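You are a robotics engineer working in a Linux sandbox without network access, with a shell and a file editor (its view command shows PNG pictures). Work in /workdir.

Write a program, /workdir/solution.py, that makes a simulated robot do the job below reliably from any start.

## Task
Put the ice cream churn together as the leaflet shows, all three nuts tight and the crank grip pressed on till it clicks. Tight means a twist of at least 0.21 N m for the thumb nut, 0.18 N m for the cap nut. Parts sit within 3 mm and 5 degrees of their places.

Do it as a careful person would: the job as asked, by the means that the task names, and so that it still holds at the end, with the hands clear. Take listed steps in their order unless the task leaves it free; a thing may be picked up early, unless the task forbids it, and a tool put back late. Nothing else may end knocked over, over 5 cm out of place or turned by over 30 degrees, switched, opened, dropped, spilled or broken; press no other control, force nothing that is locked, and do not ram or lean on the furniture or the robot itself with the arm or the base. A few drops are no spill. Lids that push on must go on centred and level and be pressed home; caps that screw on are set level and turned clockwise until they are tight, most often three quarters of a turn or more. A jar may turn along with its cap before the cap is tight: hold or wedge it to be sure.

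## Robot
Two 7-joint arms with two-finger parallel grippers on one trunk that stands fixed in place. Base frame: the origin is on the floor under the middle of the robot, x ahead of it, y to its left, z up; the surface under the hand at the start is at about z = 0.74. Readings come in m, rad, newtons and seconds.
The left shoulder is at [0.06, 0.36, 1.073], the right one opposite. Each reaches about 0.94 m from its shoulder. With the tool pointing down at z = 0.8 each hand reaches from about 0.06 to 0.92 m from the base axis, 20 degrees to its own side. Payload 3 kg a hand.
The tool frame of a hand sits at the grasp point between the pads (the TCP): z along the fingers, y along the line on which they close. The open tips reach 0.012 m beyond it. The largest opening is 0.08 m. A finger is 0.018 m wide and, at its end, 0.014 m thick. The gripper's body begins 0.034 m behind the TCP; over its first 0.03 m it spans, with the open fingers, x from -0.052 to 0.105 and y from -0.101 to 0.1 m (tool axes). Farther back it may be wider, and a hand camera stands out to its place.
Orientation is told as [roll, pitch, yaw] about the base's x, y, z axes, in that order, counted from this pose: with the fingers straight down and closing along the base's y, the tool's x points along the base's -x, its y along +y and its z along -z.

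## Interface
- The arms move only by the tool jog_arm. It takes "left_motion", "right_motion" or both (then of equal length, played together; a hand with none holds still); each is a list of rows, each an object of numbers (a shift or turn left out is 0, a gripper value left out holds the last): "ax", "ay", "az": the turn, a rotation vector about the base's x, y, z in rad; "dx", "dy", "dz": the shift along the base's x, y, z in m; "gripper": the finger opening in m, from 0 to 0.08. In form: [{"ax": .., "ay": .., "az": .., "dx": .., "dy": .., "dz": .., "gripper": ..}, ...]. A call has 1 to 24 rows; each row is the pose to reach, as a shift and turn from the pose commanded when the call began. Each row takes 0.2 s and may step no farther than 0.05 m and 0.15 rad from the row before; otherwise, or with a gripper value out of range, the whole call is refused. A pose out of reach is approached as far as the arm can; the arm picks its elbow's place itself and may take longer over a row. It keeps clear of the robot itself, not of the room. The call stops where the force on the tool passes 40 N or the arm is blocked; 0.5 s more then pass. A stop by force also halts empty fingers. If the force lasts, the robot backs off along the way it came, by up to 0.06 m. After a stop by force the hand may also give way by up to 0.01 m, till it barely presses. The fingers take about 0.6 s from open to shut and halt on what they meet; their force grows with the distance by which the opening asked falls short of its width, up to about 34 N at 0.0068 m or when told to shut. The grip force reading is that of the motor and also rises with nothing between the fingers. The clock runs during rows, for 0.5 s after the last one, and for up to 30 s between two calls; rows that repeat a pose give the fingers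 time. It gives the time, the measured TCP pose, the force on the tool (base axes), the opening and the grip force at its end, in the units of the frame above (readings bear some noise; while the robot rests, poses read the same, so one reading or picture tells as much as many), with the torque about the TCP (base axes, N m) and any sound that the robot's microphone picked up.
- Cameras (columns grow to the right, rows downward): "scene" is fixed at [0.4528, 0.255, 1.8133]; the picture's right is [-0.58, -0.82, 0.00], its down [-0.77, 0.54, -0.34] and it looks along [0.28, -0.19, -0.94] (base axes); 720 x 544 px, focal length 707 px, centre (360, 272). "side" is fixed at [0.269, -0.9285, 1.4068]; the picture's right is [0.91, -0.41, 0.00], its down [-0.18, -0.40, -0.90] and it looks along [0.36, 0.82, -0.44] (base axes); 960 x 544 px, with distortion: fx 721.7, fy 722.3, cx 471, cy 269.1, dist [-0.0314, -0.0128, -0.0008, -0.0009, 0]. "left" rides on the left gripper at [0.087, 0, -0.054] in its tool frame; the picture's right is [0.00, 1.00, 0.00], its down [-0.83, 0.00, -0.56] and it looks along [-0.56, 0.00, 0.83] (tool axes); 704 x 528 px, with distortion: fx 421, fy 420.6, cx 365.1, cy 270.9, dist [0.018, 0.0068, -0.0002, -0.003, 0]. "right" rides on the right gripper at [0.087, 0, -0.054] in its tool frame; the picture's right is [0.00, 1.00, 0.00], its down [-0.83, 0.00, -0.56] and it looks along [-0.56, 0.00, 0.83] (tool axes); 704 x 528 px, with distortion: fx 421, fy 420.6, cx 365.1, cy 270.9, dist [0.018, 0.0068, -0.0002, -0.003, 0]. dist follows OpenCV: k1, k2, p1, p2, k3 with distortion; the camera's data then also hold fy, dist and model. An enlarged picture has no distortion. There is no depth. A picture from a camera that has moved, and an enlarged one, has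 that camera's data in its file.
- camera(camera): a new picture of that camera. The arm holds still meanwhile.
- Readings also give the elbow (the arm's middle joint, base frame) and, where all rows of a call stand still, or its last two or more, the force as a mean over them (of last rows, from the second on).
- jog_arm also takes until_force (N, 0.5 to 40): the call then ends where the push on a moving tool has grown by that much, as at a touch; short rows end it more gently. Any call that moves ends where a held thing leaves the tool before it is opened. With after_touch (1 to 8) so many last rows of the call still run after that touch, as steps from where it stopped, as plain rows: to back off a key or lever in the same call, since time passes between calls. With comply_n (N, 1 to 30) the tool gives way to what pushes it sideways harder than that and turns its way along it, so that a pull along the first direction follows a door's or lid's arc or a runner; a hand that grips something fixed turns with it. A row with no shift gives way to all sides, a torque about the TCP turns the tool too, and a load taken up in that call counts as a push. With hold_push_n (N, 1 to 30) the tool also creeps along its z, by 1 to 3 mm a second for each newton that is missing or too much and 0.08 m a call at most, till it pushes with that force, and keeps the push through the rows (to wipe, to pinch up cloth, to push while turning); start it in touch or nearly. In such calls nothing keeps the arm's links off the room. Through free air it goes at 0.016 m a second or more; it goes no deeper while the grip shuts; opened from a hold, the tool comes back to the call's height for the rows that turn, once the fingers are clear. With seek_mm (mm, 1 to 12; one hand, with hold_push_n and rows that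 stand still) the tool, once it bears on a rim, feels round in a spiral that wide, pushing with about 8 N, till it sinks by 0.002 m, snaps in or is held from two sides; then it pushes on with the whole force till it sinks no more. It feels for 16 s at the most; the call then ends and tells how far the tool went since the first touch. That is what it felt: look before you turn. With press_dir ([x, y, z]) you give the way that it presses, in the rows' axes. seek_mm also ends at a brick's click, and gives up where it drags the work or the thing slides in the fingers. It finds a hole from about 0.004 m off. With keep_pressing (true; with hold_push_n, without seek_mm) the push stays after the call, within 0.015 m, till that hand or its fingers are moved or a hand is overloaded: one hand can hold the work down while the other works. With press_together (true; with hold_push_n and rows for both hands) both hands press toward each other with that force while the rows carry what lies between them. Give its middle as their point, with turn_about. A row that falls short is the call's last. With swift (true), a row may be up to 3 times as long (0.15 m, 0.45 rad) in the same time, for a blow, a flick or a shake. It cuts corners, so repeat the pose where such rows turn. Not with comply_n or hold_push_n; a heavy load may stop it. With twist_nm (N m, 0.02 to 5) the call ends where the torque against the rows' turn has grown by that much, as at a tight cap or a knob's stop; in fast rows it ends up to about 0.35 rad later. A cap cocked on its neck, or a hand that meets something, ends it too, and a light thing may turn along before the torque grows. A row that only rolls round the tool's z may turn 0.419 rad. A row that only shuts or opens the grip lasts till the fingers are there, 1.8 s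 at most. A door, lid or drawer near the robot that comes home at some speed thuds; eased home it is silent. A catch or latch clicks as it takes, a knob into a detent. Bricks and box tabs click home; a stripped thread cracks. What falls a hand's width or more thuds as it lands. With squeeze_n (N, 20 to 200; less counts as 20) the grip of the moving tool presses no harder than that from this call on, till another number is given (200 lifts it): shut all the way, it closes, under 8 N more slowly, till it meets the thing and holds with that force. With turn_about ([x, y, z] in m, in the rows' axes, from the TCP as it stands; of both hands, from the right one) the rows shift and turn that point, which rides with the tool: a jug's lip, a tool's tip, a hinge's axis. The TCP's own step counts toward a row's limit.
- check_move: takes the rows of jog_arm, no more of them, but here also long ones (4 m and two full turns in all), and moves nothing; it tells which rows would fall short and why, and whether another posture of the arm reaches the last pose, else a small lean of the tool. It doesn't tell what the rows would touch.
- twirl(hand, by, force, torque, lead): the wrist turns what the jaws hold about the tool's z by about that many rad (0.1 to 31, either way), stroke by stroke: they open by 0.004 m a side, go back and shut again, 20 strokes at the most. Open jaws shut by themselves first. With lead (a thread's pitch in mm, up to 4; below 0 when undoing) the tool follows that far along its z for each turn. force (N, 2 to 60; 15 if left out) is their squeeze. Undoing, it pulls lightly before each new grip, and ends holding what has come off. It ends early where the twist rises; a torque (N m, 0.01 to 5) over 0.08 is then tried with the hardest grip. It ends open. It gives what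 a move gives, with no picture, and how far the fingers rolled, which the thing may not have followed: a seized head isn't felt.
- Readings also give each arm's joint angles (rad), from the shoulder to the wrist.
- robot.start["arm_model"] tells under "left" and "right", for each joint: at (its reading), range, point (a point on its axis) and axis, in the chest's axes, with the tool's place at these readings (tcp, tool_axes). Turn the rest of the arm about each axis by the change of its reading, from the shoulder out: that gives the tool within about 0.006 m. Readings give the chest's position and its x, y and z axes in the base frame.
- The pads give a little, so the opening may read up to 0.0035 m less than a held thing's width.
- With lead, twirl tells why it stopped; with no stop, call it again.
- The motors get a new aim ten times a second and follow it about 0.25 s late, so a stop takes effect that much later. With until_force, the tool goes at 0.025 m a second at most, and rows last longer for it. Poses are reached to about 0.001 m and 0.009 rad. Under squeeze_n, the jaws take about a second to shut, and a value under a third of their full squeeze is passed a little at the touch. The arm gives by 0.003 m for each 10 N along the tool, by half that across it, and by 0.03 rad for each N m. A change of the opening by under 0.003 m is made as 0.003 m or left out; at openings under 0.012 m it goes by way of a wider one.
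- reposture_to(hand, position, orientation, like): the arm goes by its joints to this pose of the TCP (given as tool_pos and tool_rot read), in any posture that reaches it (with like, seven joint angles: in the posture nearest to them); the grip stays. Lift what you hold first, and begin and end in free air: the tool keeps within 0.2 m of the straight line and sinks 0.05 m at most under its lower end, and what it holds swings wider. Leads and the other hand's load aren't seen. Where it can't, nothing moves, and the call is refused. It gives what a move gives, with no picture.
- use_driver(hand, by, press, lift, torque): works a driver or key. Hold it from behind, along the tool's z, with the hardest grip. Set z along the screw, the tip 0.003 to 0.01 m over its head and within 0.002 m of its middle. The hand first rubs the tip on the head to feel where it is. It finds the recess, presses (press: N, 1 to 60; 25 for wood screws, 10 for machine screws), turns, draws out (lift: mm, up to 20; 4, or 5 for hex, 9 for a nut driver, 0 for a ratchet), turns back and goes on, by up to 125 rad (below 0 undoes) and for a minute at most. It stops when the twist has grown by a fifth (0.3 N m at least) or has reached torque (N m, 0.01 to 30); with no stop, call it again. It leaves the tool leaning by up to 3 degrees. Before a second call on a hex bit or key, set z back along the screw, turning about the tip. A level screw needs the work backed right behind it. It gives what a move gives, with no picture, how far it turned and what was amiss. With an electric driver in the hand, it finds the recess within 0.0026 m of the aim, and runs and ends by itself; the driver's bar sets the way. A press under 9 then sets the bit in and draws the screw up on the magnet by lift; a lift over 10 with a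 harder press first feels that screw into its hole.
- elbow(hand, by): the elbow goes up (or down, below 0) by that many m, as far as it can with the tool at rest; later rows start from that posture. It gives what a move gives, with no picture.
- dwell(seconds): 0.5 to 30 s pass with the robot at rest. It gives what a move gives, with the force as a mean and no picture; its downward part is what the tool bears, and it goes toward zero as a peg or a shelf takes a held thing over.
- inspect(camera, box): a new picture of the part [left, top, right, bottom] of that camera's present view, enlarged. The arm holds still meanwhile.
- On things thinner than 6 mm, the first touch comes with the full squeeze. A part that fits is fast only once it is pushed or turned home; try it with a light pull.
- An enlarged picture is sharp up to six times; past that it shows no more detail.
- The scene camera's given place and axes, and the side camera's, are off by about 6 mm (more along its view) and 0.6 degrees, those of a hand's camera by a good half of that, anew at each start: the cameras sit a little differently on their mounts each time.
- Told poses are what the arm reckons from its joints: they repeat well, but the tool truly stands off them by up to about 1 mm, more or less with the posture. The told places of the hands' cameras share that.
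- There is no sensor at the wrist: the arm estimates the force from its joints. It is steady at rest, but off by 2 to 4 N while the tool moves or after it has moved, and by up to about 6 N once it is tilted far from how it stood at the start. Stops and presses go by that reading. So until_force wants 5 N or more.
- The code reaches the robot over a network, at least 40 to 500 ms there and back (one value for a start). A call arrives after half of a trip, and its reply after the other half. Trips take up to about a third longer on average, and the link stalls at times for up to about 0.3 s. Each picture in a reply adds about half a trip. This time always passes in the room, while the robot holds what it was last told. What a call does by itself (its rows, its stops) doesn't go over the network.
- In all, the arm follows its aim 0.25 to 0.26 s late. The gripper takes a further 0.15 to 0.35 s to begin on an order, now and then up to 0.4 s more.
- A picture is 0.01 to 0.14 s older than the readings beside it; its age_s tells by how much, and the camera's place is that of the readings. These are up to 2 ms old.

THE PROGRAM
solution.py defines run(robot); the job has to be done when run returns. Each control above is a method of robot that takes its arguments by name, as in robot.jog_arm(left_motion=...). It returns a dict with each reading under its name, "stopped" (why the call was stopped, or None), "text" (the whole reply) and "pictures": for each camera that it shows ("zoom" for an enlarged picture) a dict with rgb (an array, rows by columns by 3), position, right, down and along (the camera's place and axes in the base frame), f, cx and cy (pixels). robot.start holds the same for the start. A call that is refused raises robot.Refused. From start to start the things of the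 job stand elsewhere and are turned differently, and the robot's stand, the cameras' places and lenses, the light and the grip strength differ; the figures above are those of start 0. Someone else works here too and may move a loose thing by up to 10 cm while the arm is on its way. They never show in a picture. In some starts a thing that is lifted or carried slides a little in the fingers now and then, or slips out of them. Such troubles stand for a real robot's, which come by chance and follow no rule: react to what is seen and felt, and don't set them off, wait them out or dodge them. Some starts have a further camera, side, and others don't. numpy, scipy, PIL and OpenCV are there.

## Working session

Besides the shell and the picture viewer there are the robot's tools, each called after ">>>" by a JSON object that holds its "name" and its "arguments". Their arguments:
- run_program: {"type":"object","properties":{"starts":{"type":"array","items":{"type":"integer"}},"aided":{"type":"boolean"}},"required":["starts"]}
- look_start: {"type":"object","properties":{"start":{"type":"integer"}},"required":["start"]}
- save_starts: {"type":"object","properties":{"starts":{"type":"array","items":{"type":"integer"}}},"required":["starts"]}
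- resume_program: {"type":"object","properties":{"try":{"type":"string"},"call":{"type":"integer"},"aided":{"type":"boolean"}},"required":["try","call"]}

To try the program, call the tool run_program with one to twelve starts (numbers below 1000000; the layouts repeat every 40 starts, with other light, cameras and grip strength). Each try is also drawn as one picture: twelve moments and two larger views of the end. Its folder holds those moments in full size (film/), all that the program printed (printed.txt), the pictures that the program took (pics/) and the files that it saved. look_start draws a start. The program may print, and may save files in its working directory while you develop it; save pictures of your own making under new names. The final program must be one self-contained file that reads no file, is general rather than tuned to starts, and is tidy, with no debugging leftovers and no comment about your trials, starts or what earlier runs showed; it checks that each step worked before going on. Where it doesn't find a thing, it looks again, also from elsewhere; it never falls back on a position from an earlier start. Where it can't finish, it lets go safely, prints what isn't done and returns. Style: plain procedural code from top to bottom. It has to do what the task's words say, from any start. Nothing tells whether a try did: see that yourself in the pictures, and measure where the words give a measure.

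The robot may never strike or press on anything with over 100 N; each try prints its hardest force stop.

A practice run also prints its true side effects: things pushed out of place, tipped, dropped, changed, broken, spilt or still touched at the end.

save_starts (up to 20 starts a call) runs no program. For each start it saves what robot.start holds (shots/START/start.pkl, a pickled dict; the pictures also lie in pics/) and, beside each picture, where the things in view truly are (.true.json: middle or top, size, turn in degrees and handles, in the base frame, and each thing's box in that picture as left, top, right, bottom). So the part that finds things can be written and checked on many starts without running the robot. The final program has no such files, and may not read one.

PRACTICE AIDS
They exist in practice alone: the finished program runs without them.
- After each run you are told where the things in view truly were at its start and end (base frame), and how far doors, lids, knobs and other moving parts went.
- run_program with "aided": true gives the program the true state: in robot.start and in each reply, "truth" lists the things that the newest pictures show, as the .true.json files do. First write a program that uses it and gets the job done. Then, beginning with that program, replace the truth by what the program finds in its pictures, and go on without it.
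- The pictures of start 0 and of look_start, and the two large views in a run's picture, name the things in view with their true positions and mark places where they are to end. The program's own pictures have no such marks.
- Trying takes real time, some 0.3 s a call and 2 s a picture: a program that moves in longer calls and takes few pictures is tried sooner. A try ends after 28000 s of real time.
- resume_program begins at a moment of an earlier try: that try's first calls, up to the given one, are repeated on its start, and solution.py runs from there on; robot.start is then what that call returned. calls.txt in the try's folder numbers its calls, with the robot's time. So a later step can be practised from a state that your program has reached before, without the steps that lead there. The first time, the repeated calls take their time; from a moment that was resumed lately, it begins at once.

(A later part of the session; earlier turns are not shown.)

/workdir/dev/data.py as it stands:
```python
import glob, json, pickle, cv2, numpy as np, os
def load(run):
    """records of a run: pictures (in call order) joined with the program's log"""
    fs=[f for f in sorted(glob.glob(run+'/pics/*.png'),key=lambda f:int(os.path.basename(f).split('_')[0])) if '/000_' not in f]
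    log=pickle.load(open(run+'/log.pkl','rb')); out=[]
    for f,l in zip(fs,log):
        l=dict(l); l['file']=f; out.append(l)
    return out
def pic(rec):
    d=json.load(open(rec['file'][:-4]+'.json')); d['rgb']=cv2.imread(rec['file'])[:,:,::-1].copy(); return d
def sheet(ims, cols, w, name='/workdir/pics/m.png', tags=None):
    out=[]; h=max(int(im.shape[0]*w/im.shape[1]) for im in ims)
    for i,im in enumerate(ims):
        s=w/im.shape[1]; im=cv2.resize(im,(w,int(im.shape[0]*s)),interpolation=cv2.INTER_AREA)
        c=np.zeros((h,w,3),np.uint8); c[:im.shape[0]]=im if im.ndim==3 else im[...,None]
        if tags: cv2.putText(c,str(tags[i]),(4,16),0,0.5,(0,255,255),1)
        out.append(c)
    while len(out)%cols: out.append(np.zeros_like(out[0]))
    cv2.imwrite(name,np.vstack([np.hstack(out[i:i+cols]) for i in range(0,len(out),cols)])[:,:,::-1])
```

View /workdir/pics/m.png

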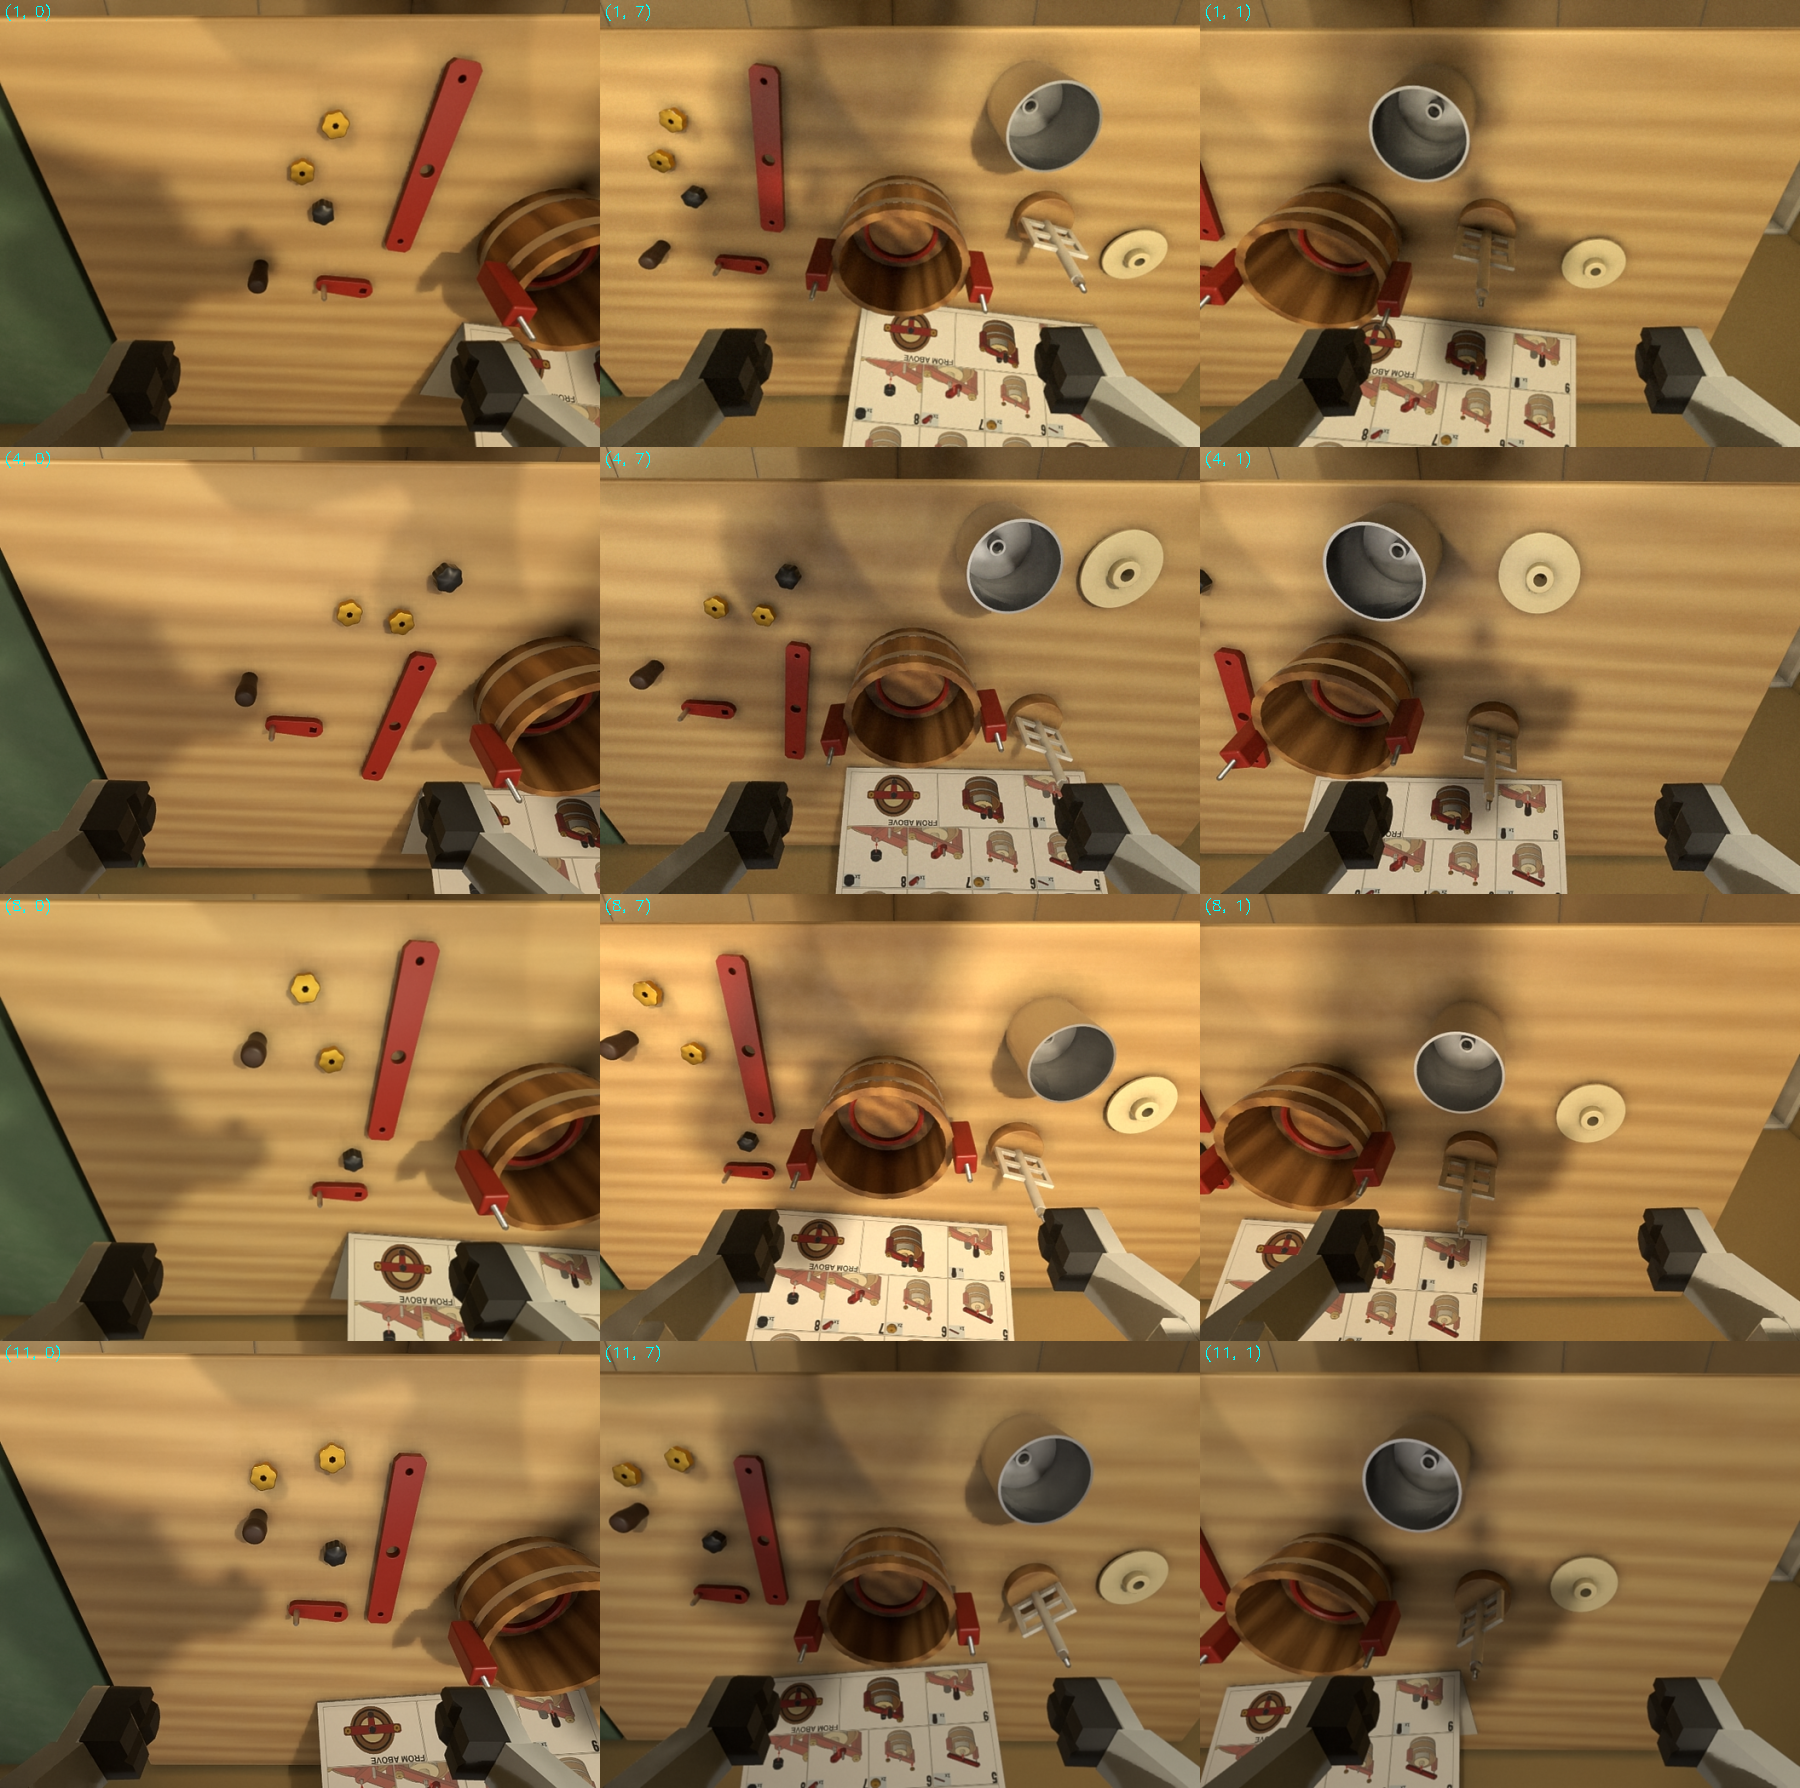

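View /workdir/pics/m2.png

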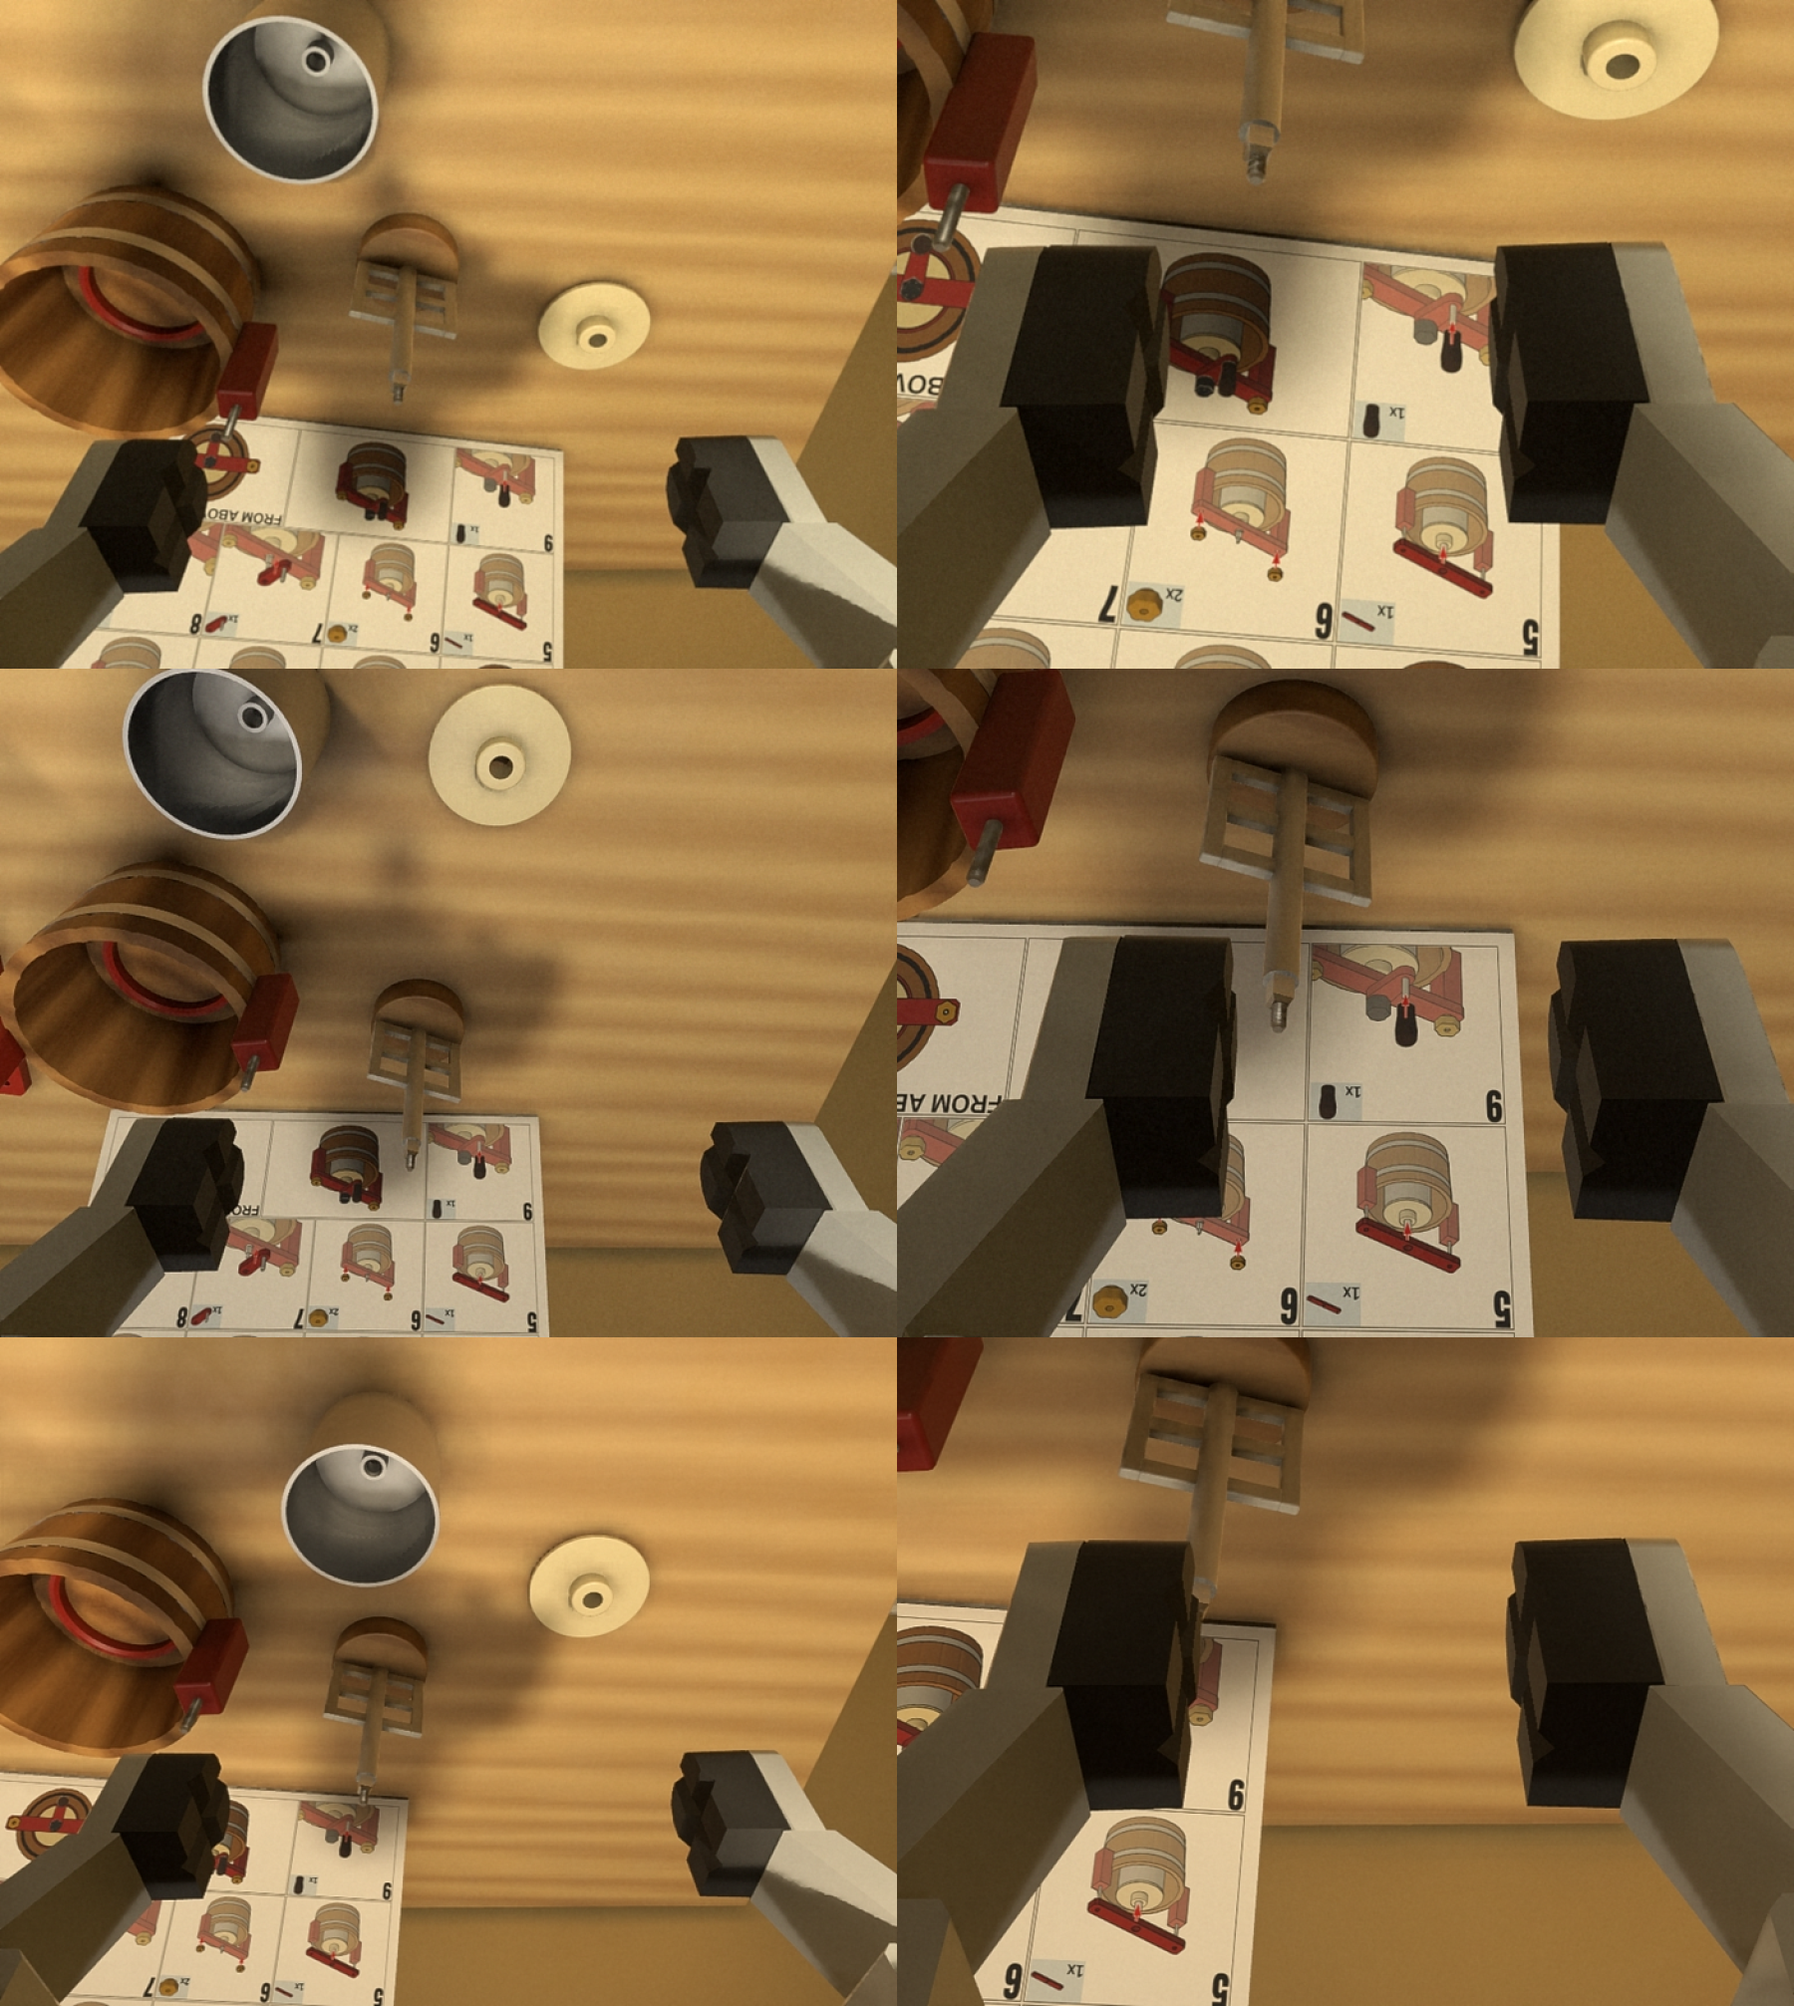

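```bash
cd /workdir; python3 -c "
import sys; sys.path.insert(0,'dev')
from data import *
R=load('runs/017_start8'); r=R[3]; p=pic(r)
print({k:v for k,v in p.items() if k!='rgb'}); print(r['p'],r['R'])
A=np.array([p['right'],p['down'],p['along']]).T
print(r['R'].T@(np.array(p['position'])-r['p']), r['R'].T@A)
im=(255*(p['rgb']/255.)**0.5).astype(np.uint8)
a=cv2.resize(im[300:500,10:210],None,fx=4.5,fy=4.5,interpolation=cv2.INTER_CUBIC); b=cv2.resize(im[300:500,500:700],None,fx=4.5,fy=4.5,interpolation=cv2.INTER_CUBIC)
cv2.imwrite('pics/m.png',np.hstack([a,b])[:,:,::-1])
"
```

```text
{'position': [0.4933, 0.3795, 1.1531], 'right': [-0.0011, 1.0, 0.0004], 'down': [0.8272, 0.0006, 0.5618], 'along': [0.5618, 0.0009, -0.8272], 'f': 491.2, 'cx': 349.8, 'cy': 208.8, 'age_s': 0.042}
[0.5801 0.3801 1.0997] [[-9.99995500e-01 -5.99998700e-06 -2.99998950e-03]
 [ 4.23516474e-22  9.99998000e-01 -1.99999867e-03]
 [ 2.99999550e-03 -1.99998967e-03 -9.99993500e-01]]
[ 0.08695981 -0.00070628 -0.05313805] [[ 1.10119505e-03 -8.25510880e-01 -5.64279068e-01]
 [ 9.99997207e-01 -5.28558584e-04  2.55101886e-03]
 [-2.39669608e-03 -5.64279140e-01  8.25507429e-01]]
```

View /workdir/pics/m.png

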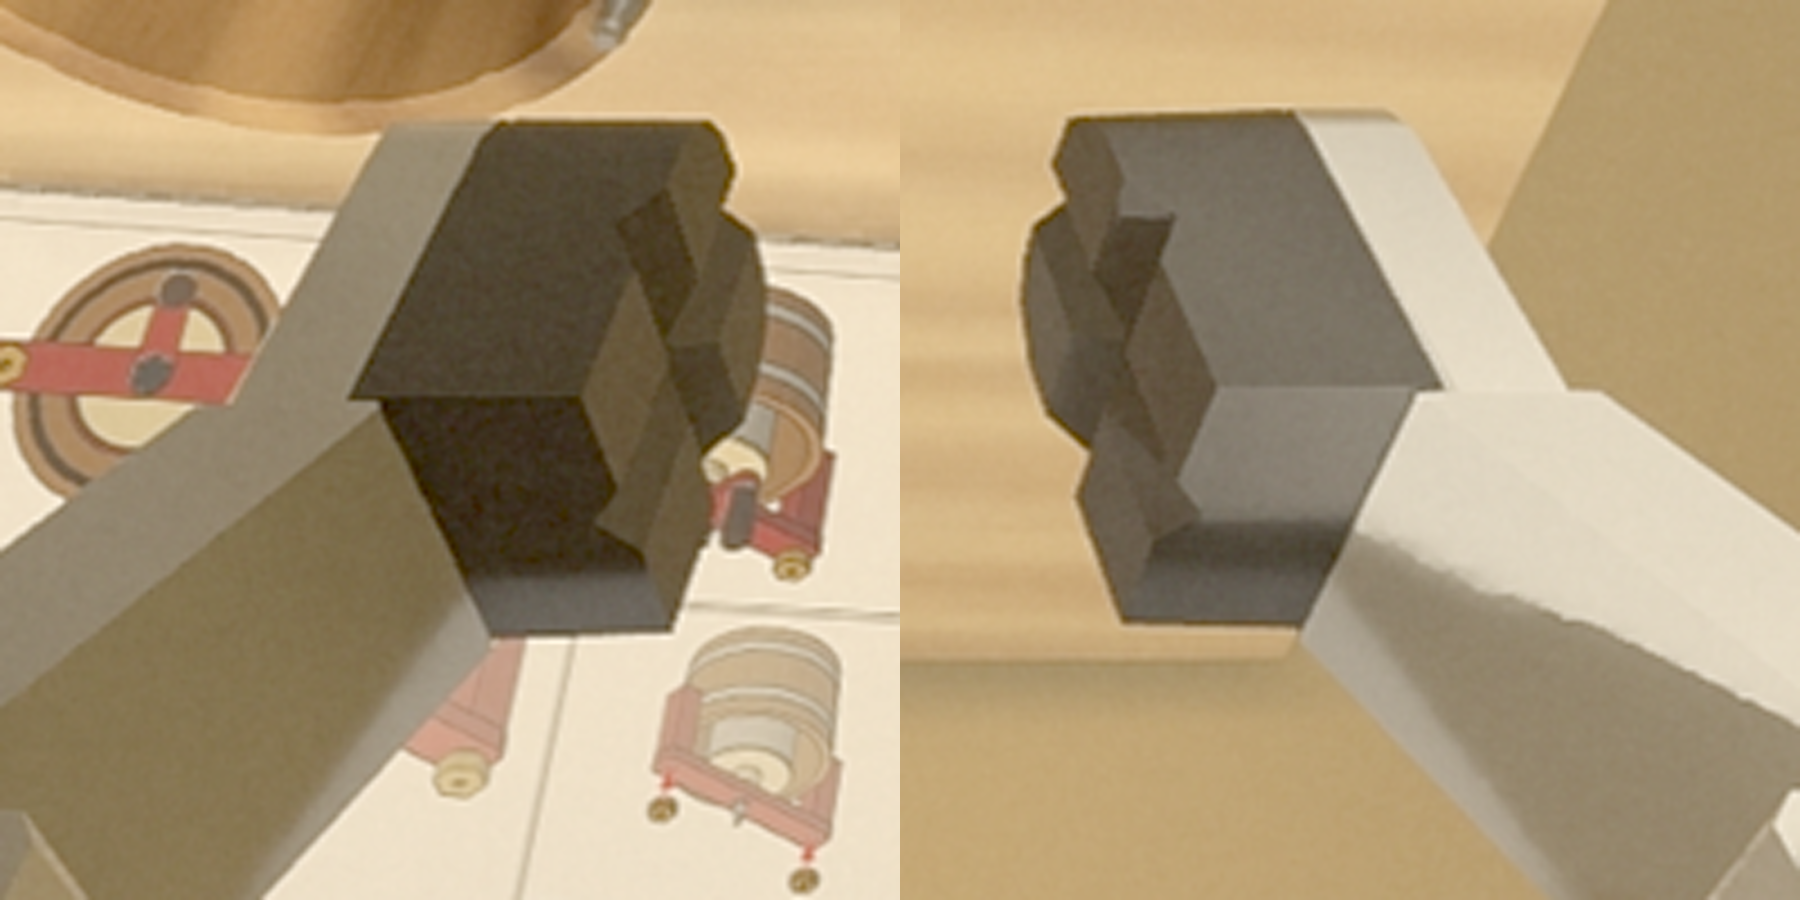

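```bash
cd /workdir; python3 -c "
import pickle,numpy as np,sys
sys.path.insert(0,'dev')
from data import *
from scipy.spatial.transform import Rotation as Rot
np.set_printoptions(precision=4,suppress=True,linewidth=200)
D=np.diag([-1.,1,-1])
for s in range(0,8):
    st=pickle.load(open('shots/%d/start.pkl'%s,'rb'))
    for h in ('left','right'):
        p=st['pictures'][h]; R=Rot.from_euler('xyz',st[h+'_tool_rot']).as_matrix()@D
        A=np.array([p['right'],p['down'],p['along']]).T
        print(s,h,st[h+'_tool_rot'],R.T@(np.array(p['position'])-st[h+'_tool_pos']),(R.T@A).ravel(),p['f'],p['cx'],p['cy'],p['rgb'].shape, st['chest position'] if h=='left' else '')
for s in (1,2):
  for r in load('runs/017_start%d'%s):
    p=pic(r); A=np.array([p['right'],p['down'],p['along']]).T
    print(r['hand'],r['R'].T@(np.array(p['position'])-r['p']), (r['R'].T@A)[:,2],p['f'],p['cx'],p['cy'])
"
```

```text
0 left [0.0, 0.0, 0.0] [ 0.0866 -0.0001 -0.0534] [ 0.0014 -0.8261 -0.5635  1.      0.0014  0.0007  0.0002 -0.5635  0.8262] 421.0 365.1 270.9 (528, 704, 3) [0.0, -0.0001, 1.073]
0 right [0.0, 0.0, 0.0] [ 0.087   0.0001 -0.0534] [ 0.0007 -0.8261 -0.5636  1.      0.0006  0.0002  0.0002 -0.5636  0.8261] 421.0 365.1 270.9 (528, 704, 3) 
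1 left [0.0, 0.0, 0.002] [ 0.0864 -0.     -0.0534] [ 0.0003 -0.8273 -0.5619  1.      0.0009 -0.0008  0.0013 -0.5619  0.8273] 421.0 365.1 270.9 (528, 704, 3) [-0.0, 0.0, 1.0731]
1 right [0.002, -0.002, 0.0] [ 0.0869  0.0002 -0.0538] [ 0.0024 -0.8277 -0.5611  1.      0.0032 -0.0006  0.0023 -0.5611  0.8277] 421.0 365.1 270.9 (528, 704, 3) 
2 left [0.0, 0.0, -0.002] [ 0.0868  0.     -0.0536] [ 0.0001 -0.8272 -0.5619  1.     -0.0002  0.0006 -0.0006 -0.5619  0.8272] 421.0 365.1 270.9 (528, 704, 3) [0.0001, 0.0, 1.0729]
2 right [0.0, -0.002, 0.002] [ 0.0865 -0.0002 -0.0536] [-0.0009 -0.8278 -0.5608  1.     -0.0015  0.0007 -0.0014 -0.5608  0.8278] 421.0 365.1 270.9 (528, 704, 3) 
3 left [0.0, 0.0, 0.0] [ 0.0866  0.0001 -0.0533] [ 0.0006 -0.8273 -0.5617  1.      0.0011 -0.0004  0.001  -0.5617  0.8273] 421.0 365.1 270.9 (528, 704, 3) [-0.0001, -0.0001, 1.0732]
3 right [0.0, 0.0, 0.0] [ 0.0862  0.0001 -0.0534] [ 0.0007 -0.8271 -0.562   1.      0.0011 -0.0004  0.0009 -0.562   0.8271] 421.0 365.1 270.9 (528, 704, 3) 
4 left [0.002, 0.0, -0.002] [ 0.0864  0.0001 -0.0533] [ 0.0004 -0.8275 -0.5616  1.      0.0008 -0.0002  0.0006 -0.5616  0.8275] 421.0 365.1 270.9 (528, 704, 3) [0.0001, 0.0, 1.0731]
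4 right [0.002, -0.002, 0.0] [ 0.0862 -0.0003 -0.0533] [-0.0011 -0.8278 -0.5609  1.     -0.0005 -0.0012  0.0007 -0.5609  0.8278] 421.0 365.1 270.9 (528, 704, 3) 
5 left [0.0, 0.0, 0.002] [ 0.0866  0.0001 -0.0535] [-0.002  -0.8272 -0.5619  1.     -0.0016 -0.0011  0.0001 -0.5619  0.8272] 421.0 365.1 270.9 (528, 704, 3) [0.0001, -0.0003, 1.0731]
5 right [0.0, 0.0, 0.002] [ 0.0868  0.0004 -0.0536] [-0.0022 -0.8272 -0.562   1.     -0.0016 -0.0016  0.0004 -0.562   0.8272] 421.0 365.1 270.9 (528, 704, 3) 
6 left [0.0, 0.0, 0.0] [ 0.0865 -0.0001 -0.0537] [-0.0003 -0.8267 -0.5628  1.      0.0004 -0.0011  0.0012 -0.5628  0.8267] 421.0 365.1 270.9 (528, 704, 3) [0.0, 0.0003, 1.0731]
6 right [0.0, 0.0, 0.0] [ 0.0872  0.0005 -0.0535] [-0.0012 -0.8257 -0.5641  1.     -0.0006 -0.0012  0.0006 -0.5641  0.8257] 421.0 365.1 270.9 (528, 704, 3) 
7 left [0.0, 0.0, 0.001] [ 0.0865  0.0002 -0.0531] [-0.0004 -0.8279 -0.5608  1.     -0.0007  0.0002 -0.0007 -0.5608  0.8279] 421.0 365.1 270.9 (528, 704, 3) [-0.0002, -0.0, 1.0731]
7 right [0.002, -0.002, 0.0] [ 0.0862  0.0002 -0.0536] [ 0.0001 -0.8277 -0.5611  1.      0.0002 -0.0002  0.0002 -0.5611  0.8277] 421.0 365.1 270.9 (528, 704, 3) 
right [ 0.087   0.0003 -0.0535] [-0.5609 -0.0007  0.8279] 421.5 361.9 268.9
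left [ 0.0869 -0.0002 -0.0531] [-0.5618  0.0023  0.8273] 421.5 361.9 268.9
right [ 0.087   0.0002 -0.0535] [-0.5609 -0.0007  0.8278] 491.2 349.8 208.8
left [ 0.0869 -0.0002 -0.0531] [-0.5618  0.0023  0.8273] 491.2 349.8 208.8
right [ 0.0871  0.     -0.0536] [-0.5609 -0.0008  0.8278] 901.2 350.9 -54.9
left [ 0.0868  0.0001 -0.0535] [-0.5618 -0.0005  0.8273] 901.2 350.9 -54.9
right [ 0.0872 -0.0004 -0.0533] [-0.5615 -0.0015  0.8274] 421.5 361.9 268.9
left [ 0.0871  0.0003 -0.0535] [-0.5634 -0.0042  0.8262] 421.5 361.9 268.9
right [ 0.0866 -0.0006 -0.0536] [-0.5609  0.0007  0.8279] 421.5 361.9 268.9
left [ 0.0865 -0.0004 -0.053 ] [-0.562   0.002   0.8272] 421.5 361.9 268.9
right [ 0.0867 -0.0006 -0.0536] [-0.5609  0.0006  0.8279] 491.2 349.8 208.8
left [ 0.0866 -0.0006 -0.0531] [-0.5624  0.0022  0.8269] 491.2 349.8 208.8
right [ 0.0867 -0.0006 -0.0537] [-0.561   0.0006  0.8278] 901.2 350.9 -54.9
left [ 0.0865 -0.0001 -0.0532] [-0.5625  0.0005  0.8268] 901.2 350.9 -54.9
right [ 0.0867 -0.0009 -0.0535] [-0.5629  0.0001  0.8266] 421.5 361.9 268.9
left [ 0.0862  0.0004 -0.0537] [-0.5618 -0.002   0.8273] 421.5 361.9 268.9
```

```bash
cd /workdir; cat > /tmp/a.py <<'EOF'
import sys; sys.path.insert(0,'dev')
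from data import *
np.set_printoptions(precision=4,suppress=True,linewidth=200)
f,cx,cy=491.2,349.8,208.8
def ray(X,Y,side):
    u=(10 if side<0 else 500)+(X-(0 if side<0 else 900)+.5)/4.5-.5; v=300+(Y+.5)/4.5-.5
    return np.array([(u-cx)/f,(v-cy)/f,1])
A=np.array([[0,-.8273,-.5618],[1,0,0],[0,-.5618,.8273]]); c=np.array([.0866,0,-.0535])
def pair(a,b,y):
    a=ray(*a,-1); b=ray(*b,1); d=2*y/(b[0]-a[0]); return A@((a+b)/2*d)+c
for n,a,b in [('front-top inner',(582,398),(1215,386)),('back-top inner',(672,630),(1122,622)),('tip inner',(710,122),(1070,120)),('back mid',(715,505),(1076,497)),('tipgroove',(736,170),(1052,163))]:
    print(n,pair(a,b,.04))
for y in (.05,.0505,.051):
  for n,a,b in [('front-top outer',(352,398),(1445,389)),('tip outer',(497,122),(1297,111))]:
    print(y,n,pair(a,b,y))
for y in (.048,.049,.05):
  for n,a,b in [('front-top finger',(382,401),(1417,392)),('back-top finger',(490,636),(1300,628))]:
    print(y,n,pair(a,b,y))
for y in (.054,.055,.056):
  for n,a,b in [('outer top',(232,402),(1567,390)),('outer tip',(388,124),(1392,115))]:
    print(y,n,pair(a,b,y))
EOF
python3 /tmp/a.py
```

```text
front-top inner [0.008  0.0008 0.0034]
back-top inner [-0.009   0.0009  0.0034]
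tip inner [0.0059 0.0006 0.0201]
back mid [-0.0092  0.0008  0.0098]
tipgroove [0.0018 0.0008 0.0208]
0.05 front-top outer [0.0071 0.0008 0.004 ]
0.05 tip outer [0.007  0.0009 0.0194]
0.0505 front-top outer [0.0063 0.0008 0.0045]
0.0505 tip outer [0.0062 0.0009 0.0201]
0.051 front-top outer [0.0056 0.0009 0.0051]
0.051 tip outer [0.0054 0.0009 0.0208]
0.048 front-top finger [0.0083 0.0009 0.003 ]
0.048 back-top finger [-0.0088  0.0008  0.003 ]
0.049 front-top finger [0.0067 0.0009 0.0041]
0.049 back-top finger [-0.0108  0.0008  0.0041]
0.05 front-top finger [0.0051 0.0009 0.0053]
0.05 back-top finger [-0.0128  0.0008  0.0053]
0.054 outer top [0.0086 0.0009 0.0028]
0.054 outer tip [0.0081 0.0005 0.0182]
0.055 outer top [0.0071 0.0009 0.0039]
0.055 outer tip [0.0066 0.0006 0.0195]
0.056 outer top [0.0057 0.0009 0.0049]
0.056 outer tip [0.0052 0.0006 0.0208]
```

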